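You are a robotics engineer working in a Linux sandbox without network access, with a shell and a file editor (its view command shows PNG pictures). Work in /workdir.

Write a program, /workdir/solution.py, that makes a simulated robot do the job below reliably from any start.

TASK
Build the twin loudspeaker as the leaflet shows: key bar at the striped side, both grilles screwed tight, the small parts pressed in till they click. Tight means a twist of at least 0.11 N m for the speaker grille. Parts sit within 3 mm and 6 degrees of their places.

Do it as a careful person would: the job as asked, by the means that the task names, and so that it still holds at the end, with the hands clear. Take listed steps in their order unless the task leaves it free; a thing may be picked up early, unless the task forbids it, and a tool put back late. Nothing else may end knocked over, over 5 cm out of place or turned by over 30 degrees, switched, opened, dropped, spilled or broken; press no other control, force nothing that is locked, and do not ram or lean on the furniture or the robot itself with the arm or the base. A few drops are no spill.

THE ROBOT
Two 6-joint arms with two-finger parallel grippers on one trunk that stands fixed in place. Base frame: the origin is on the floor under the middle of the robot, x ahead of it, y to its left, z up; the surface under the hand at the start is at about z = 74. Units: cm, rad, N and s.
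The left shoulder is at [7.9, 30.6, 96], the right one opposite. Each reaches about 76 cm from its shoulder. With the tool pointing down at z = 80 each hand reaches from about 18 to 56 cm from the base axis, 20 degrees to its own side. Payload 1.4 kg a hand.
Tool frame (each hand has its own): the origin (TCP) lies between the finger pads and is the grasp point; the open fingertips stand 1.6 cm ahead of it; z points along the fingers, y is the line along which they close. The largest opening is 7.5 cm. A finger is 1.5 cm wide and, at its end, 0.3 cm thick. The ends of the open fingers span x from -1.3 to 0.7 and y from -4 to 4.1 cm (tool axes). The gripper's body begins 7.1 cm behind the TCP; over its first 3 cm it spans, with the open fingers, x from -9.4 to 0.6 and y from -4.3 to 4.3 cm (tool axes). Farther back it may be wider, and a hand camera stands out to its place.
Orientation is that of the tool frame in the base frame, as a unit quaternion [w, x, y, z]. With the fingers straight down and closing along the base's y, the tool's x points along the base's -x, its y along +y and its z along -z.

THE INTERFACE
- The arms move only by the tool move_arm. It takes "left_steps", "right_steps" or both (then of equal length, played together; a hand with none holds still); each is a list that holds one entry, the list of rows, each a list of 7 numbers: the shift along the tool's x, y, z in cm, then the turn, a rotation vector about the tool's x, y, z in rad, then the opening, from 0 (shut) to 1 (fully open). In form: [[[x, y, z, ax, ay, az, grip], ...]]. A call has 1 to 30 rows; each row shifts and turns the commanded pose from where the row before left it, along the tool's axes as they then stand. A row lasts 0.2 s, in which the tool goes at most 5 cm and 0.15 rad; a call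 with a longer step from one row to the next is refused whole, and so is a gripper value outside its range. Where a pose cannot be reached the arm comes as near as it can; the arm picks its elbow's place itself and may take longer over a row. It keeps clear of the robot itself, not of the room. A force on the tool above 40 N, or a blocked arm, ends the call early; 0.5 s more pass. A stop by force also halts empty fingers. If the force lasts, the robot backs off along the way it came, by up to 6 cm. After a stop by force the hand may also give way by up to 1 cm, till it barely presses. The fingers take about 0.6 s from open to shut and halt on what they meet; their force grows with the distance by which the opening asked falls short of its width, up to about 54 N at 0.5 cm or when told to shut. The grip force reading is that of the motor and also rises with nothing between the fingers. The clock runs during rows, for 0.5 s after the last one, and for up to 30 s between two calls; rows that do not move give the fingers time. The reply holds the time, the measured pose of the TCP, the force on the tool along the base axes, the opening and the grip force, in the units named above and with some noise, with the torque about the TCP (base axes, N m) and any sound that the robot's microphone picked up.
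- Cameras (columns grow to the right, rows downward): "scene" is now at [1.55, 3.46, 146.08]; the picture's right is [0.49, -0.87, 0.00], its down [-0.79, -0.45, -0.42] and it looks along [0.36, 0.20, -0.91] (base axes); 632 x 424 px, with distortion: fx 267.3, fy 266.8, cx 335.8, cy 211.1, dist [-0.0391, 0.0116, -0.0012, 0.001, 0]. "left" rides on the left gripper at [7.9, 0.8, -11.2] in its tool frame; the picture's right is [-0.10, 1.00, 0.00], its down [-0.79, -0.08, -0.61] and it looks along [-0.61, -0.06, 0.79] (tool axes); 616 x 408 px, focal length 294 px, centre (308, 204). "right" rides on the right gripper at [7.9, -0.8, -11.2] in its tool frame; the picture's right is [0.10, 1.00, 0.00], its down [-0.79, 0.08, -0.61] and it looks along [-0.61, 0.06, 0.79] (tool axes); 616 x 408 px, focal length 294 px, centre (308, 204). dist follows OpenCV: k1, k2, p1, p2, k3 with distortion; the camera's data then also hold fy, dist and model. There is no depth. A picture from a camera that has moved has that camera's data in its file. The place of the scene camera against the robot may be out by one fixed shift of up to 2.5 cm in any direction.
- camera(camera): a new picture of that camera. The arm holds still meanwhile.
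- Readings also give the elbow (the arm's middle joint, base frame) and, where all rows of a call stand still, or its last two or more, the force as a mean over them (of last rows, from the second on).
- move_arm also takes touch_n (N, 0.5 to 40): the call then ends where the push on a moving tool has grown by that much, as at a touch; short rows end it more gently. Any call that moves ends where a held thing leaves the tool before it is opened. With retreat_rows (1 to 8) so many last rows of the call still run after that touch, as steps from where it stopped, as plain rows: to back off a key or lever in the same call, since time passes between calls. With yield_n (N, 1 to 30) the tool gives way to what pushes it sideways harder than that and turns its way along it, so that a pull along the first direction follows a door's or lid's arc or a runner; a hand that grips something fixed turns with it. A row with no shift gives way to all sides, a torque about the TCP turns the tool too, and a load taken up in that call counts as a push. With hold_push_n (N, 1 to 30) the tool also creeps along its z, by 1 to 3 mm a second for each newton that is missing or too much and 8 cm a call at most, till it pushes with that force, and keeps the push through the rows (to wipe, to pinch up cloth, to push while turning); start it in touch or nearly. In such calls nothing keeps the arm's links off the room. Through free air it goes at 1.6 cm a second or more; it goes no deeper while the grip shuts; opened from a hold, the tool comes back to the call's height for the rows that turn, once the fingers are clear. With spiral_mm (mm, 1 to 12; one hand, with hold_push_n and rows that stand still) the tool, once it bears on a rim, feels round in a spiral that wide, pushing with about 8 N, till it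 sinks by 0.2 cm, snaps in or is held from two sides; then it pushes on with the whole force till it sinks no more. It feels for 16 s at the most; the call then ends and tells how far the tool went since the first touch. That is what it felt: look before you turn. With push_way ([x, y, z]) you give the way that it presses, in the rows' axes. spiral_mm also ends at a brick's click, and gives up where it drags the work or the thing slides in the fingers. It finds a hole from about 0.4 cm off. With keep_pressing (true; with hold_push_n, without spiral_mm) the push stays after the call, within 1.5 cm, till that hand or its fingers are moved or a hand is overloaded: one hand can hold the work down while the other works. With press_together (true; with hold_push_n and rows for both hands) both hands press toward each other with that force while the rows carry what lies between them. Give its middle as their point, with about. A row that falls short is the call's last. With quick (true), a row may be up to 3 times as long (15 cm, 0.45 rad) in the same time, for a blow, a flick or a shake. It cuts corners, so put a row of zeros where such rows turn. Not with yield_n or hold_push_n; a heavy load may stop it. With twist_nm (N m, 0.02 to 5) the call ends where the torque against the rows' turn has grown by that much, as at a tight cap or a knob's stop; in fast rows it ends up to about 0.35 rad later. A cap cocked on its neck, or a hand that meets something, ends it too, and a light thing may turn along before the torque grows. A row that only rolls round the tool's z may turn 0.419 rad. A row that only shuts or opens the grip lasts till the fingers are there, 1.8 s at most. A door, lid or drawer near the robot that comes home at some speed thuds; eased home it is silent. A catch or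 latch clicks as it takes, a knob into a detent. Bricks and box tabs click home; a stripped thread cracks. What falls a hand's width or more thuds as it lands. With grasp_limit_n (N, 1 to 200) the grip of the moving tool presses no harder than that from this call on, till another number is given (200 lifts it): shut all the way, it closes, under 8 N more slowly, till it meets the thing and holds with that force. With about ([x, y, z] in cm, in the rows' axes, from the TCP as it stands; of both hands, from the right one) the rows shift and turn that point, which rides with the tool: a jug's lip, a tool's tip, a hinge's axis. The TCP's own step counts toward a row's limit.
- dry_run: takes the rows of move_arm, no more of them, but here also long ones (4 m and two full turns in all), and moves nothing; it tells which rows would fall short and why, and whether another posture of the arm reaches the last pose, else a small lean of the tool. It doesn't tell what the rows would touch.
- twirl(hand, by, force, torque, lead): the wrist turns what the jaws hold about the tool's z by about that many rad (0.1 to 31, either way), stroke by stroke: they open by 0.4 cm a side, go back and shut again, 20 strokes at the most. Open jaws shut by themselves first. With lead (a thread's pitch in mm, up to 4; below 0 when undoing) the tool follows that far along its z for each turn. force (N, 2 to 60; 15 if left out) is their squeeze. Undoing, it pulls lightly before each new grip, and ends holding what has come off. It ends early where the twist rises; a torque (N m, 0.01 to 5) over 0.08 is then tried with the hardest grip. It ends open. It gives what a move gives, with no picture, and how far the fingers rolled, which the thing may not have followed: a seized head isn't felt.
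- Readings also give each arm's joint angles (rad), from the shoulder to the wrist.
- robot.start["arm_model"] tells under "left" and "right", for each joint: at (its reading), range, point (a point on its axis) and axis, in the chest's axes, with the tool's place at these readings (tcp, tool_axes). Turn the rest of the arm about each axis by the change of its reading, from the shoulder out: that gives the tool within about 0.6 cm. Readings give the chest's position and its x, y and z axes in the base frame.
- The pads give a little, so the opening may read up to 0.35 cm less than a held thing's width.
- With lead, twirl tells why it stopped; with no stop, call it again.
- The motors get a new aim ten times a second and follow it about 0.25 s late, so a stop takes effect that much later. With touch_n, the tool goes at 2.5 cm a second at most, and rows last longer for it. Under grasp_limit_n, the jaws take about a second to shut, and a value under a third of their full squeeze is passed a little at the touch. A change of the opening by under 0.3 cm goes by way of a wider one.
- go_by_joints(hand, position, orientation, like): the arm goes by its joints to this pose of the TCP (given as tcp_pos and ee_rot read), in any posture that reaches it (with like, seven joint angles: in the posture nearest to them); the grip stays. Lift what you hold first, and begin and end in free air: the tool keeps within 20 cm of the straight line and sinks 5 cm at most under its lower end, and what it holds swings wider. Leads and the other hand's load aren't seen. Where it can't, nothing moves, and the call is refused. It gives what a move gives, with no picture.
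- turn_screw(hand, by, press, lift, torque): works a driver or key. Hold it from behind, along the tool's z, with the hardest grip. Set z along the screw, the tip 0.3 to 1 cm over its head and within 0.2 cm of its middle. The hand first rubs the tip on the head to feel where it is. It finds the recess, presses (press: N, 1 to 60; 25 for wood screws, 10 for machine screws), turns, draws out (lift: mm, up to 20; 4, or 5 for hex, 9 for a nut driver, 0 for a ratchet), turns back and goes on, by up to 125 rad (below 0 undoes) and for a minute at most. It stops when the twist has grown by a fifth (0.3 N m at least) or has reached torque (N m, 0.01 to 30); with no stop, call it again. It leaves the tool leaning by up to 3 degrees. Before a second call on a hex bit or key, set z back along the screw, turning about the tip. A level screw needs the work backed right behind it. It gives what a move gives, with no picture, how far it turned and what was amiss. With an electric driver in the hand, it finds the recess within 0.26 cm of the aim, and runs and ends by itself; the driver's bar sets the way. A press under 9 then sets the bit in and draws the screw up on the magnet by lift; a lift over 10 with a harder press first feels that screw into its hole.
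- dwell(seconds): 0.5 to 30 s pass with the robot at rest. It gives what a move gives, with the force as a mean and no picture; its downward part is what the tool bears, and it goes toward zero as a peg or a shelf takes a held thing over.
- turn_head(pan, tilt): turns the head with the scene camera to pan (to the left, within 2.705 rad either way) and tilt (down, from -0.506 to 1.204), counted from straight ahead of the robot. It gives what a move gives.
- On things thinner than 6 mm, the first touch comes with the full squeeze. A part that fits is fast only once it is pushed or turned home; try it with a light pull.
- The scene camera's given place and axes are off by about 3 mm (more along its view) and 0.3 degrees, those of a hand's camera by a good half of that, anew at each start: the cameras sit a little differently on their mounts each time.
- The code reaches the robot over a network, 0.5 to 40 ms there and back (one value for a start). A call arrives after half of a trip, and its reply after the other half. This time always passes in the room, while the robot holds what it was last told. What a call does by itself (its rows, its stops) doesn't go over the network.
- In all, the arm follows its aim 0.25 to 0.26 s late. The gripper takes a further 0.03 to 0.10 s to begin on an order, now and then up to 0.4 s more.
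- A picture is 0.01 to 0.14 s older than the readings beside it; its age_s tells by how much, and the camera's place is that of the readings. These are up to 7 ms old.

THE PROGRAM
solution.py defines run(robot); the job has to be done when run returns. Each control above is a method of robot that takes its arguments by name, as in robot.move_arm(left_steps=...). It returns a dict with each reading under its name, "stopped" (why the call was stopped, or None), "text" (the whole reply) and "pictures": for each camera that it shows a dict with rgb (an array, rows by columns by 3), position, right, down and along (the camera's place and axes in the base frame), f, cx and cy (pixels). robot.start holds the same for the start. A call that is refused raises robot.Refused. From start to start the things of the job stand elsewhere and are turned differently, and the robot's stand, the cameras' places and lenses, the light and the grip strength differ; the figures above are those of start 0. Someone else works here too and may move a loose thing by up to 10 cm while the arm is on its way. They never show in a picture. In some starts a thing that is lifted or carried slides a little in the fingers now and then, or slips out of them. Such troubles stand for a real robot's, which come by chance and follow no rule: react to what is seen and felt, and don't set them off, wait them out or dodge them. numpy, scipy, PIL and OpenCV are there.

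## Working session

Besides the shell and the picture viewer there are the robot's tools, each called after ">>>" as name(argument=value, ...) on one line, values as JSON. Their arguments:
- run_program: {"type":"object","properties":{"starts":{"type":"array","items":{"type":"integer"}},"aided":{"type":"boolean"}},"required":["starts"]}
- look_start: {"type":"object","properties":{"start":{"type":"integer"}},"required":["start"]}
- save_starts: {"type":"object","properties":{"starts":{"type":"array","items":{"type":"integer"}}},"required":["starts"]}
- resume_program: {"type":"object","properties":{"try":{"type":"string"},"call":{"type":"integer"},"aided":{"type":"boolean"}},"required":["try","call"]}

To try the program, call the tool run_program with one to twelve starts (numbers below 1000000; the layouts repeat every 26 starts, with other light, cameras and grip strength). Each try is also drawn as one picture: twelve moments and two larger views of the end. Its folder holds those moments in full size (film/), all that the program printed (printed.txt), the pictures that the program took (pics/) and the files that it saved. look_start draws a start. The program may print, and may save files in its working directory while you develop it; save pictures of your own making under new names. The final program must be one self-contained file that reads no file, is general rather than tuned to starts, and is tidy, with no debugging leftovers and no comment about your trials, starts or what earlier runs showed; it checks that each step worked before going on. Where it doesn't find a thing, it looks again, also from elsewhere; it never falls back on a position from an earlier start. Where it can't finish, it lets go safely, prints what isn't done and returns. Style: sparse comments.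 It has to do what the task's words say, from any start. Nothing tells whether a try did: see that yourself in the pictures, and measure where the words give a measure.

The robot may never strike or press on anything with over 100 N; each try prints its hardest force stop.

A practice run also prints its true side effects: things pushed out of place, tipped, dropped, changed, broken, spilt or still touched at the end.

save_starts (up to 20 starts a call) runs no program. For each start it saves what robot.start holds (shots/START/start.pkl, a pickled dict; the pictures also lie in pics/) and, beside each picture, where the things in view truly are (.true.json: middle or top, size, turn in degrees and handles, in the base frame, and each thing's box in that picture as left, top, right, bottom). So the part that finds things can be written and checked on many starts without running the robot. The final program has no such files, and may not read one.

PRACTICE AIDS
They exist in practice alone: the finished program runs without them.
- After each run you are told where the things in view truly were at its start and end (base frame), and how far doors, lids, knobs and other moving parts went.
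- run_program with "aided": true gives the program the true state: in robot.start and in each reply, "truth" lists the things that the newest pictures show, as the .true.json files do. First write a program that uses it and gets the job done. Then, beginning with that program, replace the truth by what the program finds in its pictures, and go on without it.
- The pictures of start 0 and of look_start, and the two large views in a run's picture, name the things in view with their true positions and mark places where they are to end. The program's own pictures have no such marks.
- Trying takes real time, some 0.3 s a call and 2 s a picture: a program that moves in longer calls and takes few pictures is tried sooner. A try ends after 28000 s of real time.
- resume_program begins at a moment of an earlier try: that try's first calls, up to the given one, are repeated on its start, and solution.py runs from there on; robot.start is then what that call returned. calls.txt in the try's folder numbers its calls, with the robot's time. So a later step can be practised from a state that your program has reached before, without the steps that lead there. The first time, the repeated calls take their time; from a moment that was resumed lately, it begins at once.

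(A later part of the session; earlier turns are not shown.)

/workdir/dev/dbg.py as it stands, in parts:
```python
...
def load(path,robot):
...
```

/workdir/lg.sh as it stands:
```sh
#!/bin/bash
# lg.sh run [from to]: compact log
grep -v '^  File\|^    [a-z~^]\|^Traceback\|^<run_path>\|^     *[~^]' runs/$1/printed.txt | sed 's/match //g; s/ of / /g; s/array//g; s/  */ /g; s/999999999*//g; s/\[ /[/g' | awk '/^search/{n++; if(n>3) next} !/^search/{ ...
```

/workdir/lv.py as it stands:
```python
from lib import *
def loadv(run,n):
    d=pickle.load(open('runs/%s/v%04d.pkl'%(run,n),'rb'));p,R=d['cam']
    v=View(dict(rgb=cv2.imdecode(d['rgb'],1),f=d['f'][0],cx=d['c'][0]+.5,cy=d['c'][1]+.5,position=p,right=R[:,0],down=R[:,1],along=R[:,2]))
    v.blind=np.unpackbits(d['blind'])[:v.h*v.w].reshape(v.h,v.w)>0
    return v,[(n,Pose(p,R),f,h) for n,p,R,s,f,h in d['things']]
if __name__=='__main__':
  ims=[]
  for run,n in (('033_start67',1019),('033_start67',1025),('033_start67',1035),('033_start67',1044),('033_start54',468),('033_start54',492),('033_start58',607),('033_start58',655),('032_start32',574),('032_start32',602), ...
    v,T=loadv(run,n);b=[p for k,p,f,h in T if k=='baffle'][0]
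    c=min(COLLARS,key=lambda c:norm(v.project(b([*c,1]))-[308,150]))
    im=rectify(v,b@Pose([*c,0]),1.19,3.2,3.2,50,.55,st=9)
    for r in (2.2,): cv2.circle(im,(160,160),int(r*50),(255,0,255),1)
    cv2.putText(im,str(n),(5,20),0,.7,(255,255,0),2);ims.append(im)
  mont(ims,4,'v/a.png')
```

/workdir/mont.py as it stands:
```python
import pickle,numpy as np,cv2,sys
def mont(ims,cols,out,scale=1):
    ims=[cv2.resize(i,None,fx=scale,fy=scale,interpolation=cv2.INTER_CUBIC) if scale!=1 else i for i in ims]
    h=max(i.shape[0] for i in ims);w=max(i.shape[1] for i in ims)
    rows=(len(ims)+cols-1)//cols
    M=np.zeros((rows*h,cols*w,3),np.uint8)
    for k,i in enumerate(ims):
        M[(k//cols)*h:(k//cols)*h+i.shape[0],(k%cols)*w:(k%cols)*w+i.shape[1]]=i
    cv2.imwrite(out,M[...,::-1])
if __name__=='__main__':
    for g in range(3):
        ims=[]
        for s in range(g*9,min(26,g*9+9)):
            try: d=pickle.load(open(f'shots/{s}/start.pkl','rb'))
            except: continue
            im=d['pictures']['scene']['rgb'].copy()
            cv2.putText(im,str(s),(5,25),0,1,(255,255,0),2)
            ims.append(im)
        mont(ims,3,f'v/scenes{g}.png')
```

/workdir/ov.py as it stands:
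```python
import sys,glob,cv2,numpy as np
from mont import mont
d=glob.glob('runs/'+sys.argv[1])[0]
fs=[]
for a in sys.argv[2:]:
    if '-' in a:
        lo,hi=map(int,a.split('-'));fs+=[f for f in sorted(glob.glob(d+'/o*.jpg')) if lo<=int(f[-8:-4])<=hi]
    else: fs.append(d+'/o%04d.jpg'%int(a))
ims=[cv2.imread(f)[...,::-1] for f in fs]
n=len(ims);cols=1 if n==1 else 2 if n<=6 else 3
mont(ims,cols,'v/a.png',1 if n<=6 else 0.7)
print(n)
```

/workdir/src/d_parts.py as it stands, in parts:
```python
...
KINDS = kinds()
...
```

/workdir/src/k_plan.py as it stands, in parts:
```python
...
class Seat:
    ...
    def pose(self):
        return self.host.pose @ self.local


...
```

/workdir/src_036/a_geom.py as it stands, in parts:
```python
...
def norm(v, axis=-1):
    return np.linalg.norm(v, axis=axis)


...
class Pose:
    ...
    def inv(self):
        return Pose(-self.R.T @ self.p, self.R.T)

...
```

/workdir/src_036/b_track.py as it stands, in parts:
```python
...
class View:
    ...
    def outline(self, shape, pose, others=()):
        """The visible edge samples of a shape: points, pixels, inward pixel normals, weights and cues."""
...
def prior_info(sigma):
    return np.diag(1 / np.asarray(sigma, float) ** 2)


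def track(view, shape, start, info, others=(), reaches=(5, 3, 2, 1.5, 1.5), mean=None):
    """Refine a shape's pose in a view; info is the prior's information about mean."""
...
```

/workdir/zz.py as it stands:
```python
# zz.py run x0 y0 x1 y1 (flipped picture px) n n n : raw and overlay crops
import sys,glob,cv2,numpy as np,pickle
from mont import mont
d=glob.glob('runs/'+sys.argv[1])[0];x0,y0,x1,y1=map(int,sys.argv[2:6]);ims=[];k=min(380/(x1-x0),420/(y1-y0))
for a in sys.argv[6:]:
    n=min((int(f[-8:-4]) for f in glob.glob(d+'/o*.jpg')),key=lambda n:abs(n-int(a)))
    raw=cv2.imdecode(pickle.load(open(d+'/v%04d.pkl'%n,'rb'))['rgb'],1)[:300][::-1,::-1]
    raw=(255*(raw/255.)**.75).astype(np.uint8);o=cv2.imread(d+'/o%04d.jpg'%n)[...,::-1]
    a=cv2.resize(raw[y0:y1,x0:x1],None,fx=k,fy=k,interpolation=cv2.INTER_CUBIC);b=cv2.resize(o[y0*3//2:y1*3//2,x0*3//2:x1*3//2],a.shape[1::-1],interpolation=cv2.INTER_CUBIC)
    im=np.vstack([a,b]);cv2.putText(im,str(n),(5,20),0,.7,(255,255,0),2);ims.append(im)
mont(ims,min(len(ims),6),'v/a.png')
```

```bash
cd /workdir && python ov.py 037_start127 218 222 302 348 352 402
```

```text
6
```

View /workdir/v/a.png

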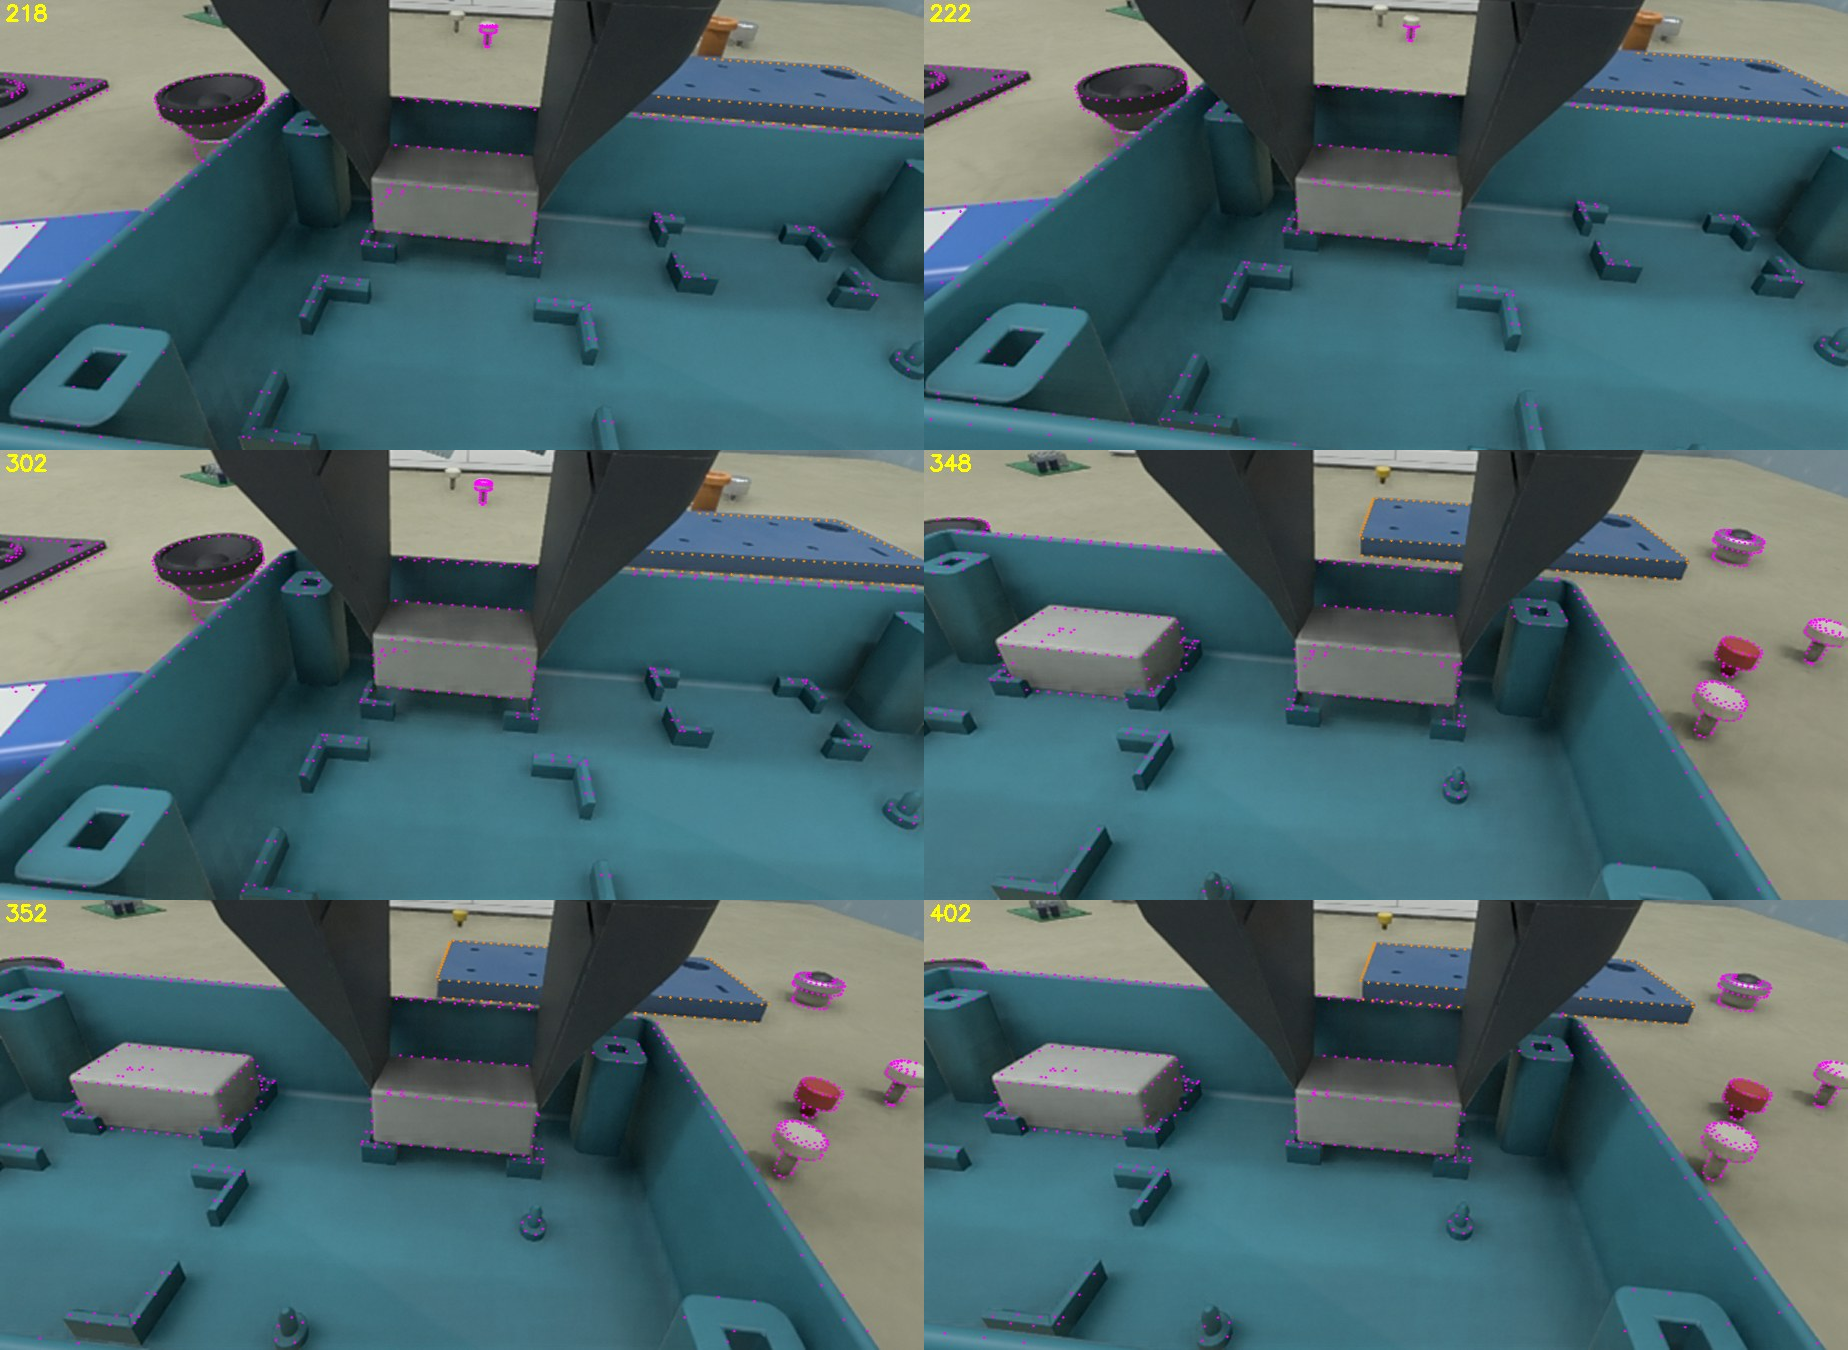

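```bash
cd /workdir && for r in 037_start127 037_start109 037_start105 037_start120; do echo == $r; W=200 ./lg.sh $r | awk '/fit pad/{p=1} /fit battery|shift battery/{p=0} p' | grep '^fit\|aligned\|lowered\|urged\|down \[\|bore\|seated' | grep -v 'set down' | sed 's/to [0-9.]* //; s/.*seated?/ seated/' | cut -c1-110 | awk '/^ aligned/{printf "\n"} {printf "%s |", $0} END{print ""}' | sed 's/ aligned/A/; s/ lowered/L/; s/ urged 3.5/U/' | cut -c1-260; done
```

```text
== 037_start127
fit pad at 55.7, 40.9 left pitch 26 cost 1.0 short 0.1 |
A [-0.88 1.04 11.22] [0.21 0.06 -0.11] 171 |L [-0.23 0.03 7.56] [0.09 0.02 -0.14] 172 |U [-1.74 0.11 5.89] 173 |fit pad at 48.0, 5.9 right pitch 26 cost 1.1 short 0.1 |
A [0.07 0.14 10.09] [0.07 0.03 0.35] 218 |L [0.62 0.82 8.39] [0.23 -0.09 0.31] 219 |U [-1.27 -1.17 5.33] 220 |
A [-0.11 0.37 11.74] [0.45 -0.18 0.26] 226 |L [1.73 1.02 9.47] [0.39 -0.51 0.18] 227 |U [-0.81 -1.71 5.74] 228 |
A [-0.15 0.85 12.1 ] [0.64 -0.28 0.38] 233 |L [0.03 0.99 6.12] [0.54 -0.19 0.35] 234 |U [-0.17 0.81 5.99] 235 |
A [0.45 -0.39 11.23] [0.49 -0.59 0.18] 243 |L [2.22 0.27 10.41] [0.59 -1.03 0.13] 244 |U [0.13 -1.14 6.08] 245 |
A [-1.58 -0.7 12.05] [0.66 -0.41 0.56] 250 |L [-1.33 -0.04 6.2 ] [0.67 -0.35 0.59] 251 |U [-2.01 0.21 5.78] 252 |
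A [2.32 0.88 12.65] [0.66 -0.28 0.42] 258 |L [1.61 -0.67 7.94] [0.19 -0.07 0.39] 259 |U [0.04 -1.74 5.91] 260 |fit pad at 46.2, -46.0 right pitch 26 cost 1.2 short 0.1 |
A [0.92 0.87 11.83] [0.53 0.11 0.05] 291 |L [1.71 1.91 9.34] [0.69 0. 0.06] 292 |U [-0.03 0.06 5.5 ] 293 |
A [-0.2 -0.68 11.5 ] [0.44 -0.26 0.15] 302 |L [0.4 0.8 5.35] [0.63 -0.21 0.2 ] 303 | down [0.23 0.62 4.58] [0.58 -0.15 0.17] 304 | bore 3 [-0.64 -0.58 3.44] [-1.6 -1.3 3. ] 305 | seated [0.88 84, 0.83 84] [1, 8] [([-0.7, 1.4, -0.1, 2.3, 0.4, -0.8]), ([-0.6, 0.
A [-0.54 0.2 11.49] [-0.23 0.4 -0.08] 348 |L [0.01 0.2 6.88] [-0.39 0.44 0.03] 349 |U [-1.82 -0.32 6.3 ] 350 |
A [-0.36 -0.21 11.13] [-0.3 0.42 -0.31] 357 |L [-1.3 -0.12 6.09] [-0.38 0.83 -0.22] 358 |U [-2.15 -0.07 5.77] 359 |
A [-1.69 -0.98 10.37] [-0.36 0.59 0.06] 370 |L [-1.57 -0.46 5.52] [-0.37 0.77 0.11] 371 |U [-1.59 -0.36 5.55] 372 |
A [1.04 -0.11 11.47] [-0.17 0.06 0.03] 379 |L [0.58 0.2 6.83] [-0.27 0.43 0.14] 380 |U [-0.91 0.12 6.02] 381 |
A [-2.42 0.59 11.23] [-0.31 0.32 -0.09] 390 |L [-2.64 0.1 6.26] [-0.49 0.46 -0.11] 391 |U [-3.09 0.38 6.08] 392 |
A [1.4 0.48 11.12] [0.26 0.07 0.03] 398 |L [1.92 0.81 6.16] [0.18 0.12 0.17] 399 |U [0.63 0.3 5.69] 400 |fit pad at 46.3, -46.0 right pitch 26 cost 1.1 short 0.1 |
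A [0.82 0.37 11.7 ] [0.03 0.04 -0.08] 433 |L [0.16 0.16 4.61] [-0.16 0.43 -0.07] 434 | down [0.58 0.49 2.52] [-0.11 0.37 -0.07] 435 | bore 3 [0.77 -0.1 1.93] [0.3 0.1 2.5] 436 | seated [0.88 83, 0.85 82] [0, 8] [([-0.6, 1. , -0.2, 2.1, -0.2, -0. ]), ([-0.5, 0.
== 037_start109
fit pad at 35.3, 57.7 left pitch 10 cost 0.3 short 0.0 |
A [0.05 0.72 10.75] [0.02 0.22 0.19] 134 |L [-0.21 -0.05 1.43] [-0. 0.71 0.19] 135 | down [0.77 -0.64 0.35] [-0.11 0.53 0.18] 136 | bore 3 [0.6 -0.86 0.27] [1.3 0.6 4.6] 137 | seated [0.96 35, 0.94 35] [0, 1] [([0.6, 0.1, 0.3, 1.5, 1.1, -0.6]), ([0.8, -0.1, 0.
A [-0.4 0.18 11.31] [-0.08 0.45 0.08] 161 |L [3.01 -1.22 6.44] [-0.33 -0.13 0.08] 162 |U [2.93 -1.05 6.41] 163 |
A [-0.56 0.28 11.02] [-0.24 0.15 -0.06] 169 |L [-2.27 1. 5.89] [-0.01 0.69 -0.05] 170 |U [-2.45 1.15 6.09] 171 |
A [-0.53 0.98 12.54] [-0.23 -0.15 0.06] 176 |L [1.61 1.09 5.55] [-0.04 -0.38 0.13] 177 |U [1.41 1.21 5.47] 178 |
A [-0.49 -0.53 10.69] [-0.15 -0.68 0.28] 184 |L [0.26 -1.35 3.62] [-0.32 -0.64 0.35] 185 | down [0.58 -1.5 -0.33] [-0.3 -0.59 0.36] 186 | bore 3 [0.38 -1.13 -0.49] [0. -0.1 4.8] 187 | seated [0.96 30, 0.95 30] [0, 0] [([0.3, -0.6, -0.3, 0.3, -0.4, 0.8]), ([0.3
== 037_start105
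fit pad at 53.4, 33.9 left pitch 26 cost 1.1 short 0.1 |
A [-0.07 0.29 11.55] [-0.09 0.19 -0.06] 171 |L [-1.66 0.71 5.14] [0.07 0.79 -0.08] 172 | down [-1.69 0.54 4.22] [0.03 0.94 -0.13] 173 | bore 3 [-1.59 0.47 4.67] [-1.8 0.7 4.1] 174 | seated [0.88 80, 0.48 84] [13, 2] [([-0.8, -2.3, 3. , -15.6, -0.1, -0. ]), ([-
A [1.09 0.05 11.98] [0.08 -0.12 0.28] 200 |L [0.36 0.11 0.75] [0.14 0.08 0.12] 201 | down [0.72 -0.36 -0.23] [0.07 -0.09 0.07] 202 | bore 3 [0.37 -0.25 -0.64] [0.2 0. 1. ] 203 | seated [0.00 0, 0.00 0] [0, 0] [([-0., -0., 0., 0., 0., -0.]), ([-0., -0., 0., 0.,
A [-0.08 -0.39 10.59] [0.03 -0.06 0. ] 253 |L [-0.34 -0.03 5.6 ] [0.19 0.14 0.02] 254 |U [-0.55 0.12 5.37] 255 |
A [0.11 -0.22 12.16] [-0.07 -0.13 -0.17] 259 |L [0.33 -0.15 6.74] [0.04 0.05 -0.14] 260 |U [-0.43 0.22 5.34] 261 |
A [-1.2 0.12 11.41] [-0.05 0.1 -0.26] 265 |L [-1.12 0.32 5.41] [0.04 0.26 -0.2 ] 266 | down [-0.78 0.2 5.01] [0.09 0.27 -0.26] 267 | bore 3 [-1.09 0.21 5.27] [-0.4 0.2 4. ] 268 | seated [0.87 81, 0.47 84] [11, 4] [([0.3, -1.3, 3.1, -14.8, -0.3, -0.1]), ([0.1, 
A [0.63 0.84 11.69] [0.46 0.89 1.43] 307 |L [0.61 0.26 2.93] [0.49 1.08 1.25] 308 | down [0.75 0.24 1.07] [0.53 1.05 1.19] 309 | bore 3 [0.47 0.6 0.91] [-0.1 -0.6 3.7] 310 | seated [0.83 76, 0.81 76] [0, 13] [([0.3, 1.1, 0.3, 2.1, -0. , 0.6]), ([0.3, 0.3, 0.5,
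== 037_start120
fit pad at 51.5, 50.6 left pitch 10 cost 0.3 short 0.0 |
A [-0.26 0.76 10.34] [-0.21 0.01 0.03] 103 |L [-0.07 0.14 2.25] [-0.24 0.36 0.05] 104 | down [0.27 0.3 2.26] [-0.25 0.34 0.1 ] 105 | bore 3 [-0.28 0.36 2.19] [-2.9 1.7 4.4] 106 | seated [0.94 36, 0.93 34] [0, 0] [([-0.2, 0.1, -0.1, 1. , -2. , 1.5]), ([-0.6, -0
A [-0.71 -1.19 10.35] [0.42 -0.34 -0.23] 127 |L [0.67 -1.75 6.69] [0.5 -0.46 -0.27] 128 |U [-0.67 -0.76 4.65] 129 |
A [0.76 -0.36 11.74] [-0.13 -0.08 0.03] 136 |L [-0.22 0.8 1.66] [0.3 0.39 0.11] 137 | down [-0.25 1.07 0.87] [0.34 0.46 0.12] 138 | bore 3 [-0.19 0.96 0.84] [-0.2 0.1 4.3] 139 | seated [0.88 81, 0.84 81] [0, 8] [([-0. , 1.2, -0. , 2. , -0.3, 0.2]), ([-0.1, 0.7
```

```bash
cd /workdir && sed -n 1,150p src/b_track.py && python zz.py 037_start127 30 80 150 180 348 && cp v/a.png v/b.png && python zz.py 037_start127 235 85 375 195 348 352 436
```

```text
# ---------------------------------------------------------------- shapes and edge tracking

ANY, LIGHT, DARK, TEAL, RED, BLUE, GREEN, YELLOW, GREY, ORANGE = range(10)
CUES = unit([(0, 0, 0), (1, 1, 1), (-1, -1, -1), (-1, 0.35, 0.65), (1, -0.6, -0.4), (-0.7, -0.3, 1),
             (-0.8, 1, -0.2), (0.6, 0.4, -1), (1, -0.5, -0.5), (0.7, -0.1, -0.7)])


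def circle(x, y, r, z, n=16):
    a = np.arange(n) * 2 * PI / n
    return np.c_[x + r * np.cos(a), y + r * np.sin(a), np.full(n, z)]


class Shape:
    """Solids that hide things and sampled edges, in a part's own frame.

    Seen from above, an edge has the part's material on its left. Its cues tell how that side differs
    from the other: one for when both faces at the edge show, one for when it is an outline."""

    def __init__(self, gap=0.25):
        self.gap = gap
        self.boxes, self.drums, self.cones, self.lumps = [], [], [], []
        self.E = np.zeros((0, 11))
        self.pen(1).paint(None)

    def paint(self, colour):
        self.colour = colour
        return self

    def lump(self, P):
        if self.colour:
            self.lumps.append((np.array(P, float), self.colour))
        return self

    def pen(self, weight, crease=ANY, outline=None, under=False, rounded=0.0):
        self.ink = [weight, crease, crease if outline is None else outline, -1 if under else 1, rounded]
        return self

    def add(self, P, T):
        self.E = np.r_[self.E, np.c_[P, T, np.tile(self.ink, (len(P), 1))]]
        return self

    def line(self, a, b, trim=0.06):
        a, b = np.array(a, float), np.array(b, float)
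        d, t = norm(b - a) - 2 * trim, unit(b - a)
        n = max(1, int(round(d / self.gap)))
        return self.add(a + t * (trim + (np.arange(n)[:, None] + 0.5) * d / n), np.tile(t, (n, 1)))

    def rect(self, x, y, hx, hy, z, trim=0.06, hole=False):
        xy = [(x - hx, y - hy), (x + hx, y - hy), (x + hx, y + hy), (x - hx, y + hy)][::-1 if hole else 1]
        for a, b in zip(xy, xy[1:] + xy[:1]):
            self.line([*a, z], [*b, z], trim)
        return self

    def uprights(self, x, y, hx, hy, z0, z1):
        for a, b in ((1, 1), (1, -1), (-1, 1), (-1, -1)):
            self.line([x + a * hx, y + b * hy, z0], [x + a * hx, y + b * hy, z1])
        return self

    def ring(self, x, y, r, z, hole=False):
        n = max(12, int(round(2 * PI * r / self.gap)))
        a = (np.arange(n) + 0.5) * 2 * PI / n
        return self.add(np.c_[x + r * np.cos(a), y + r * np.sin(a), np.full(n, z)],
                        np.c_[-np.sin(a), np.cos(a), np.zeros(n)] * (-1 if hole else 1))

    def flank(self, x, y, r0, z0, r1, z1):
        self.cones.append((x, y, r0, z0, r1, z1, self.ink))
        return self

    def box(self, x, y, hx, hy, z0, z1, holes=()):
        self.boxes.append((np.array([x - hx, y - hy, z0]), np.array([x + hx, y + hy, z1]), holes))
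        return self.lump([(x + a, y + b, z) for a in (-hx, hx) for b in (-hy, hy) for z in (z0, z1)])

    def drum(self, x, y, r, z0, z1, bore=0.0):
        self.drums.append((x, y, r, z0, z1, bore))
        return self.lump(np.r_[circle(x, y, r, z0), circle(x, y, r, z1)])

    def turned(self, r, z0, z1, side, top=LIGHT, rounded=0.0):
        """A cylinder about the z axis with its edges."""
        self.drum(0, 0, r - 0.1 * rounded, z0, z1 - 0.3 * rounded)
        self.pen(1, top, top if side == ANY else side, rounded=rounded).ring(0, 0, r, z1)
        weight = 0.5 if side == ANY else 1
        return self.pen(weight, ANY, side, True).ring(0, 0, r, z0).pen(weight, side).flank(0, 0, r, z0, r, z1 - rounded)

    def block(self, hx, hy, z0, z1, side, rounded=0.0):
        cut, trim = 0.3 * rounded, rounded + 0.06
        self.box(0, 0, hx - cut, hy - cut, z0 + cut, z1 - cut)
        self.pen(1, LIGHT, LIGHT if side == ANY else side, rounded=rounded).rect(0, 0, hx, hy, z1, trim)
        return self.pen(0.5 if side == ANY else 1, ANY, side, True, rounded).rect(0, 0, hx, hy, z0, trim)

    def distance(self, P):
        """How far each point is from the nearest solid; below zero inside it."""
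        out = np.full(len(P), np.inf)
        for lo, hi, _ in self.boxes:
            d = np.maximum(lo - P, P - hi)
            out = np.minimum(out, norm(np.maximum(d, 0)) + np.minimum(d.max(1), 0))
        for x, y, r, z0, z1, bore in self.drums:
            s = np.hypot(P[:, 0] - x, P[:, 1] - y)
            a, b = np.maximum(s - r, bore - s if bore else -r), np.maximum(z0 - P[:, 2], P[:, 2] - z1)
            out = np.minimum(out, np.hypot(np.maximum(a, 0), np.maximum(b, 0)) + np.minimum(np.maximum(a, b), 0))
        return out

    def edges(self, eye):
        """Points, tangents, weights and cues of all samples, with the outlines of round bodies seen from eye."""
        rows = [self.E]
        for x, y, r0, z0, r1, z1, ink in self.cones:
            d = np.hypot(eye[0] - x, eye[1] - y)
            c = (r0 * (z1 - z0) + (r1 - r0) * (eye[2] - z0)) / max(d * (z1 - z0), 1e-6)
            if abs(c) < 0.95:
                n = max(2, int(round(np.hypot(z1 - z0, r1 - r0) / self.gap)))
                u = ((np.arange(n) + 0.5) / n)[:, None]
                for s in (1, -1):
                    a = np.arctan2(eye[1] - y, eye[0] - x) + s * np.arccos(c)
                    lo = np.array([x + r0 * np.cos(a), y + r0 * np.sin(a), z0])
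                    hi = np.array([x + r1 * np.cos(a), y + r1 * np.sin(a), z1])
                    rows.append(np.c_[lo + u * (hi - lo), np.tile([*(s * unit(hi - lo)), *ink], (n, 1))])
        E = np.concatenate(rows)
        P, T = E[:, :3], E[:, 3:6]
        above = np.where((eye[2] > P[:, 2]) | (T[:, 2] != 0), 1, -1)
        out = np.cross(T, UP)
        crease = ((out * (eye - P)).sum(1) > 0.3) & (above == E[:, 9])
        corner, graze = out + E[:, 9:10] * UP, unit(np.cross(T, eye - P))
        bulge = np.where(crease[:, None], corner * 0.707, graze * np.sign((graze * corner).sum(1))[:, None])
        return (P + E[:, 10:] * (bulge - corner), T * above[:, None], E[:, 6] * np.where(crease & (E[:, 10] > 0.06), 0.3, 1),
                np.where(crease, E[:, 7], E[:, 8]).astype(int))

    def hides(self, P, eye, grow=-0.012):
        """Which of the points P lie behind a solid, seen from eye."""
        D = eye - P
        D = np.where(np.abs(D) < 1e-9, 1e-9, D)
        out = np.zeros(len(P), bool)

        def inside(t, x, y, r):
            return np.hypot(P[:, 0] + t * D[:, 0] - x, P[:, 1] + t * D[:, 1] - y) < r

        for lo, hi, holes in self.boxes:
            a, b = (lo - grow - P) / D, (hi + grow - P) / D
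            t0, t1 = np.maximum(np.minimum(a, b).max(1), 0), np.minimum(np.maximum(a, b).min(1), 1)
            hit = t0 < t1
            for x, y, r in holes:
                hit &= ~(inside(t0, x, y, r - grow) & inside(t1, x, y, r - grow))
            out |= hit
        dd = D[:, 0] ** 2 + D[:, 1] ** 2
        for x, y, r, z0, z1, bore in self.drums:
            ox, oy = P[:, 0] - x, P[:, 1] - y
            mid = -(ox * D[:, 0] + oy * D[:, 1]) / dd
            half = np.sqrt(np.maximum(mid ** 2 - (ox ** 2 + oy ** 2 - (r + grow) ** 2) / dd, 0))
            a, b = (z0 - grow - P[:, 2]) / D[:, 2], (z1 + grow - P[:, 2]) / D[:, 2]
            t0 = np.maximum(np.maximum(mid - half, np.minimum(a, b)), 0)
```

View /workdir/v/a.png

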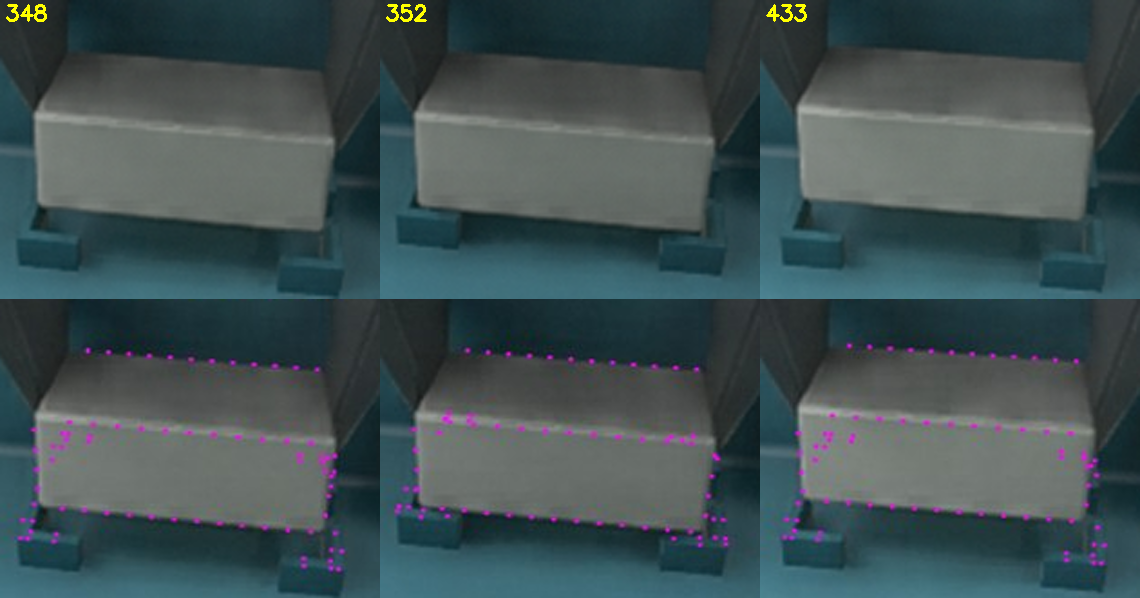

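View /workdir/v/b.png

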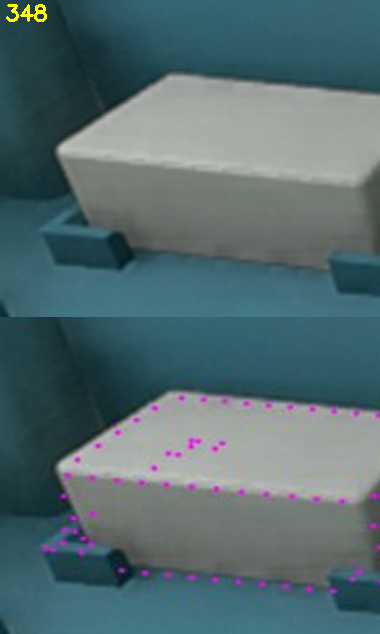

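```bash
cd /workdir && cat off.py idw.py | head -70; sed -n 150,339p src/b_track.py
```

```text
from lv import *
exec(open('dev/dbg.py').read())
class Dummy:
    n=0;Refused=Exception
def state(run,n): return load('/workdir/runs/%s/state_%d.pkl'%(run,n),Dummy())
class Still:
    def place_camera(s,v): pass
def wview(W,run,n):
    v,T=loadv(run,n);v.owner=W.arms[0] if pickle.load(open('runs/%s/v%04d.pkl'%(run,n),'rb'))['side']=='left' else W.arms[1]
    W.mask_robot=lambda view:None
    return v,T
import json
def pic(run,name):
    d=json.load(open('runs/%s/pics/%s.json'%(run,name)));d['rgb']=cv2.imread('runs/%s/pics/%s.png'%(run,name))[...,::-1];return d
rawview=_view;Arm.view=_view
# cross-view test of hypotheses on recorded inspection views
from off import *
import os,re
def views(run,lo,hi): return [n for n in sorted(int(f[1:5]) for f in os.listdir('runs/'+run) if re.match(r'v\d+.pkl',f)) if lo<=n<=hi]
def collect(run,st,P,lo=0,hi=None,most=6):
    W=state(run,st);P=np.array(P);out=[]
    known=[t for t in W.things if t.name in LARGE or norm(t.centre-P)>2.5]
    for n in views(run,lo,hi or st):
        v,T=wview(W,run,n)
        if norm(v.cam.p-P)>36 or v.cam.inv(P)[2]<5 or not v.clear(v.project(P),15) or not W.in_sight(v,P[None],W.things,10)[0]: continue
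        G=[g for g in W.find_small(v,known,40) if norm(g.centre-P)<2.5]
        hidden=v.blind|W.taken(v,known,2)
        out.append((n,(v,hidden,W.covers(v,P,3,among=known)),G))
        if len(out)>=most: break
    return out
def show(g): return '%s/%d m%.2f c%.0f s%.0f sh%.2f'%(g.name,np.degrees(g.pose.tilt),g.match,g.fit.count,g.score,g.share)
def test(*a,**k):
    C=collect(*a,**k);print('==',a)
    for n,l,G in C: print(n,'d%.0f el%.0f'%(norm(l[0].cam.p-a[2]),np.degrees(np.arcsin(unit(l[0].cam.p-a[2])[2]))),[show(g)+' r%d'%len(g.rivals) for g in G])
    for i in range(len(C)-1):
        gs=[r for c in C[i:i+2] for g in c[2] for r in [g]+g.rivals]
        if not gs: continue
        t=time.time();best,m=weigh([c[1] for c in C[i:i+2]],gs)
        T=sorted(weigh.trials,key=lambda t:-t[0]);sec=[x for x in T if not x[1][-1].like(best[-1])][:1]
        print('  ',C[i][0],C[i+1][0],'margin %.0f of %.0f'%(m,T[0][0]),[show(g) for g in best],'vs',[show(g) for s in sec for g in s[1]],'%.1fs'%(time.time()-t))
if __name__=='__main__':
    W=state('036_start30',161);print(W.things)
            t0 = np.maximum(np.maximum(mid - half, np.minimum(a, b)), 0)
            t1 = np.minimum(np.minimum(mid + half, np.maximum(a, b)), 1)
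            hit = t0 < t1
            if bore:
                hit &= ~(inside(t0, x, y, bore - grow) & inside(t1, x, y, bore - grow))
            out |= hit
        return out


class View:
    """A picture, its lens, and the camera's pose as far as it is known."""

    def __init__(self, pic):
        self.rgb = np.ascontiguousarray(pic["rgb"])
        self.h, self.w = self.rgb.shape[:2]
        self.f = np.array([pic["f"], pic.get("fy", pic["f"])], float)
        self.c = np.array([pic["cx"], pic["cy"]], float) - 0.5
        self.dist = np.array(pic["dist"], float) if "dist" in pic else None
        U, _, V = np.linalg.svd(np.c_[pic["right"], pic["down"], pic["along"]])
        self.told = Pose(pic["position"], U @ V)
        self.cam = self.told
        self.blind = np.zeros((self.h, self.w), bool)
        self.soft = cv2.GaussianBlur(self.rgb.astype(np.float32), (0, 0), 0.6)
        self.tone = 110 * np.log(1 + self.soft / 40)
        self.slope = self.owner = self.errors = self.colours = None

    def lens(self, Q):
        x = Q[..., :2] / np.maximum(Q[..., 2:], 0.5)
        if self.dist is not None:
            k1, k2, p1, p2, k3 = self.dist
            r = np.minimum((x ** 2).sum(-1), 3.0)
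            a, b = x[..., 0], x[..., 1]
            g = 1 + r * (k1 + r * (k2 + r * k3))
            x = np.stack([a * g + 2 * p1 * a * b + p2 * (r + 2 * a * a),
                          b * g + p1 * (r + 2 * b * b) + 2 * p2 * a * b], -1)
        return x * self.f + self.c

    def project(self, P):
        return self.lens(self.cam.inv(P))

    def ray(self, uv):
        x = (np.asarray(uv, float) - self.c) / self.f
        one = np.ones(x.shape[:-1] + (1,))
        y = x
        for _ in range(0 if self.dist is None else 6):
            y = y + x - (self.lens(np.concatenate([y, one], -1)) - self.c) / self.f
        return np.concatenate([y, one], -1) @ self.cam.R.T

    def at_height(self, uv, z):
        d = self.ray(uv)
        return self.cam.p + d * ((z - self.cam.p[2]) / np.minimum(d[..., 2:], -1e-3))

    def clear(self, uv, border=3):
        u, v = uv[..., 0], uv[..., 1]
        ok = (u > border) & (u < self.w - 1 - border) & (v > border) & (v < self.h - 1 - border)
        return ok & ~self.blind[np.clip(np.rint(v), 0, self.h - 1).astype(int),
                                np.clip(np.rint(u), 0, self.w - 1).astype(int)]

    def sample(self, uv, img=None):
        uv = np.asarray(uv, np.float32)
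        flat_uv = uv.reshape(-1, 2)
        pad = np.zeros((-len(flat_uv) % 512, 2), np.float32)
        grid = np.r_[flat_uv, pad].reshape(-1, 512, 2)
        img = self.tone if img is None else img
        out = cv2.remap(img, grid, None, cv2.INTER_LINEAR, borderMode=cv2.BORDER_REPLICATE)
        return out.reshape(-1, *img.shape[2:])[:len(flat_uv)].reshape(*uv.shape[:-1], *img.shape[2:])

    def outline(self, shape, pose, others=()):
        """The visible edge samples of a shape: points, pixels, inward pixel normals, weights and cues."""
        eye = pose.inv(self.cam.p)
        P, T, W, C = shape.edges(eye)
        Q = self.cam.inv(pose(P))
        uv = self.lens(Q)
        k = np.flatnonzero(self.clear(uv) & (Q[:, 2] > 3))
        k = k[~shape.hides(P[k], eye)]
        for other, at, grow in others:
            k = k[~other.hides(at.inv(pose(P[k])), at.inv(self.cam.p), grow)]
        t = (self.project(pose(P[k] + 0.01 * T[k])) - uv[k]) * 100 * shape.gap
        return P[k], uv[k], unit(t)[:, ::-1] * [1, -1], W[k] * np.minimum(norm(t) / 3, 1), C[k]

    def snap(self, uv, n, cue, reach):
        """Offset to the likeliest edge near each sample, and its strength."""
        s = np.arange(-reach - 1, reach + 1.25, 0.5)
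        t = n[:, ::-1] * [1, -1]
        pts = uv[:, None, None] + s[None, :, None, None] * n[:, None, None] \
            + np.array([-1.0, 0, 1.0])[None, None, :, None] * t[:, None, None]
        prof = self.sample(pts, self.soft).mean(2)
        step = (prof[:, 2:] - prof[:, :-2]) / np.sqrt(3)
        gain = 110 / (40 + prof[:, 1:-1])

        def strength(step):
            return np.where(cue[:, None] == ANY, norm(step), (step * CUES[cue][:, None]).sum(2))

        g = strength(step * gain)
        ok = self.clear(pts[:, 1:-1, 1], 1)
        mid = g[:, 1:-1]
        peak = (mid >= g[:, :-2]) & (mid > g[:, 2:]) & (mid > 0) & ok[:, :-2] & ok[:, 2:]
        score = peak * mid / (np.abs(mid) + 8) * np.exp(-0.7 * (s[2:-2] / reach) ** 2)
        i, j = np.arange(len(uv)), score.argmax(1) + 1
        found, g = score.max(1) > 0, strength(step * gain[i, j][:, None])
        j = np.clip(j - 1 + np.argmax([g[i, j - 1], g[i, j], g[i, j + 1]], 0), 1, g.shape[1] - 2)
        a, b, c = g[i, j - 1], g[i, j], g[i, j + 1]
        return found * (s[j + 1] + np.clip(0.25 * (a - c) / np.minimum(a - 2 * b + c, -1e-6), -0.5, 0.5)), b * found

    def shift_scores(self, uv, n, w, cue, reach):
        """How well the samples lie on edges, for every picture shift up to reach."""
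        r = int(min(reach, 79))
        if self.slope is None:
            self.slope = [np.pad(cv2.Sobel(self.tone, cv2.CV_32F, i, 1 - i, scale=0.125 / 3 ** 0.5)
                                 * ~self.blind[..., None], ((80, 80), (80, 80), (0, 0))) for i in (1, 0)]
        px = np.rint(uv).astype(int) + 80
        lo, hi = px.min(0) - r, px.max(0) + r + 1
        gx, gy = (g[lo[1]:hi[1], lo[0]:hi[0]] for g in self.slope)
        way = np.rint(np.arctan2(n[:, 1], n[:, 0]) / (PI / 8)).astype(int) % np.where(cue == ANY, 8, 16)
        total = np.zeros((2 * r + 1, 2 * r + 1), np.float32)
        for c in set(cue):
            ax, ay = (gx, gy) if c == ANY else (g @ CUES[c].astype(np.float32) for g in (gx, gy))
            for k in set(way[cue == c]):
                co, si = float(np.cos(k * PI / 8)), float(np.sin(k * PI / 8))
                across, along = ax * co + ay * si, ay * co - ax * si
                g = (across ** 2 - along ** 2).sum(2) if c == ANY else across * np.abs(across) - along ** 2
                g = np.maximum(g, 0)
                g = cv2.GaussianBlur(g / (g + 6), (0, 0), 0.8)
                pick = (cue == c) & (way == k)
                for (u, v), wk in zip(px[pick] - lo, w[pick]):
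                    total += wk * g[v - r:v + r + 1, u - r:u + r + 1]
        return total / max(w.sum(), 1e-6)


class Fit:
    def __init__(self, pose, info, match, count):
        self.pose, self.info, self.match, self.count = pose, info, match, count

    def __repr__(self):
        return "match %.2f of %d" % (self.match, self.count)


def prior_info(sigma):
    return np.diag(1 / np.asarray(sigma, float) ** 2)


def track(view, shape, start, info, others=(), reaches=(5, 3, 2, 1.5, 1.5), mean=None):
    """Refine a shape's pose in a view; info is the prior's information about mean."""
    pose, mean = start, mean or start
    H, match, total = np.zeros((6, 6)), 0.0, 0.0
    for reach in reaches:
        P, uv, n, w, cue = view.outline(shape, pose, others)
        if len(P) < 6:
            return Fit(pose, np.zeros((6, 6)), 0.0, 0)
        d, g = view.snap(uv, n, cue, reach)
        goal = ((uv + d[:, None] * n) * n).sum(1)
        sure = g * g / (g * g + 25)
        X = pose(P)
        dn = np.stack([((view.project(X + e * 0.01) - uv) * n).sum(1) * 100 for e in np.eye(3)], 1)
        J = np.c_[dn, np.cross(X - pose.p, dn)]
        scale = min(1.0, 60 / w.sum()) / 0.5 ** 2
        for width in (reach, 0.7 * reach, 0.5 * reach):
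            r = goal - (view.project(pose(P)) * n).sum(1)
            k = scale * w * sure / (1 + (r / max(width, 0.6)) ** 2) ** 2
            H = J.T @ (J * k[:, None])
            pose = pose.nudged(np.linalg.solve(H + info, J.T @ (k * r) + info @ mean.minus(pose)))
        r = goal - (view.project(pose(P)) * n).sum(1)
        total = w.sum()
        match = (w * g * g / (g * g + 4) * np.exp(-(r / 0.9) ** 2)).sum() / total
    return Fit(pose, H, match, total)


def seek(view, shape, start, info, reach, others=(), nudges=np.zeros((1, 6)), reaches=(5, 4, 3, 2, 1.5, 1.5), tries=3):
    """Like track, after a coarse search over picture shifts for each of the nudged poses."""
    found = []
    for nudge in nudges:
        pose = start.nudged(nudge)
        P, uv, n, w, cue = view.outline(shape, pose, others)
        if len(P) < 6:
            continue
        k = slice(None, None, max(1, len(P) // 300))
        score = view.shift_scores(uv[k], n[k], w[k], cue[k], reach)
        peaks = np.argwhere(score == ndimage.maximum_filter(score, 5))
        for v, u in peaks[np.argsort(-score[tuple(peaks.T)])[:tries]]:
            found.append((score[v, u], pose, pose(P).mean(0), np.array([u, v]) - len(score) // 2))
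    best = Fit(start, np.zeros((6, 6)), 0.0, 0)
    for _, pose, mid, shift in sorted(found, key=lambda f: -f[0])[:tries]:
        at = view.project(mid)
        G = np.stack([(view.project(mid + e * 0.01) - at) * 100 for e in np.eye(3)], 1)
        J = np.c_[G, -G @ skew(mid - pose.p)]
        pose = pose.nudged(np.linalg.solve(J.T @ J + info, J.T @ shift))
        fit = track(view, shape, pose, info, others, reaches, start)
        if fit.match > best.match:
            best = fit
    return best
```

```bash
cd /workdir && cat lv.py && cat > padcal.py <<'EOF'
from off import *
import glob,os,sys
def gather(name,runs,maxd=24):
    out=[]
    for r in runs:
        for f in sorted(glob.glob('runs/%s/v*.pkl'%r)):
            d=pickle.load(open(f,'rb'));n=int(f[-8:-4]);T=d['things']
            if d['side']=='head': continue
            if any(t[0]=='baffle' and t[1][2]>75 for t in T): break
            case=[t for t in T if t[0]=='case']
            if not case: continue
            cp=Pose(case[0][1],case[0][2])
            for t in T:
                if t[0]==name and not t[5] and 74.3<t[1][2]<74.8 and Pose(t[1],t[2]).tilt<.06 and norm(t[1]-d['cam'][0])<maxd:
                    out.append((r,n,cp,Pose(t[1],t[2]),[(u[0],Pose(u[1],u[2])) for u in T if u is not t and u[0] in('case','pad','battery','amplifier')]))
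    return out
if __name__=='__main__':
    runs=[os.path.basename(r) for r in sorted(glob.glob('runs/03[67]*'))]
    G=gather('pad',runs);print(len(G));D=[]
    last=None
    for r,n,cp,pp,oth in G:
        v,_=loadv(r,n)
        fit=track(v,KINDS['case'].shape,cp,prior_info([.15]*3+[.005]*3),[(KINDS[a].shape,p,.05) for a,p in oth if a!='case']+[(KINDS['pad'].shape,pp,.05)],(3,2,1.5,1.5))
        if fit.match<.6: continue
        loc=cp.inv@pp;others=[(KINDS[a].shape,fit.pose if a=='case' else p,-.012 if a=='case' else .05) for a,p in oth]
        if v.outline(KINDS['pad'].shape,fit.pose@loc,others)[3].sum()<30: continue
        eye=fit.pose.inv(v.cam.p)
        if last is not None and last[0]==r and norm(last[1]-eye)<1 and last[2]==np.sign(loc.p[0]): continue
        last=r,eye,np.sign(loc.p[0])
        D.append((r,n,fit.pose.p,fit.pose.R,loc.p,loc.R,[(a,p.p,p.R) for a,p in oth]))
    pickle.dump(D,open('padcal.pkl','wb'));print(len(D))
EOF
python padcal.py
```

```text
from lib import *
def loadv(run,n):
    d=pickle.load(open('runs/%s/v%04d.pkl'%(run,n),'rb'));p,R=d['cam']
    v=View(dict(rgb=cv2.imdecode(d['rgb'],1),f=d['f'][0],cx=d['c'][0]+.5,cy=d['c'][1]+.5,position=p,right=R[:,0],down=R[:,1],along=R[:,2]))
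    v.blind=np.unpackbits(d['blind'])[:v.h*v.w].reshape(v.h,v.w)>0
    return v,[(n,Pose(p,R),f,h) for n,p,R,s,f,h in d['things']]
if __name__=='__main__':
  ims=[]
  for run,n in (('033_start67',1019),('033_start67',1025),('033_start67',1035),('033_start67',1044),('033_start54',468),('033_start54',492),('033_start58',607),('033_start58',655),('032_start32',574),('032_start32',602),('032_start32',606),('032_start32',610)):
    v,T=loadv(run,n);b=[p for k,p,f,h in T if k=='baffle'][0]
    c=min(COLLARS,key=lambda c:norm(v.project(b([*c,1]))-[308,150]))
    im=rectify(v,b@Pose([*c,0]),1.19,3.2,3.2,50,.55,st=9)
    for r in (2.2,): cv2.circle(im,(160,160),int(r*50),(255,0,255),1)
    cv2.putText(im,str(n),(5,20),0,.7,(255,255,0),2);ims.append(im)
  mont(ims,4,'v/a.png')
277
126
```

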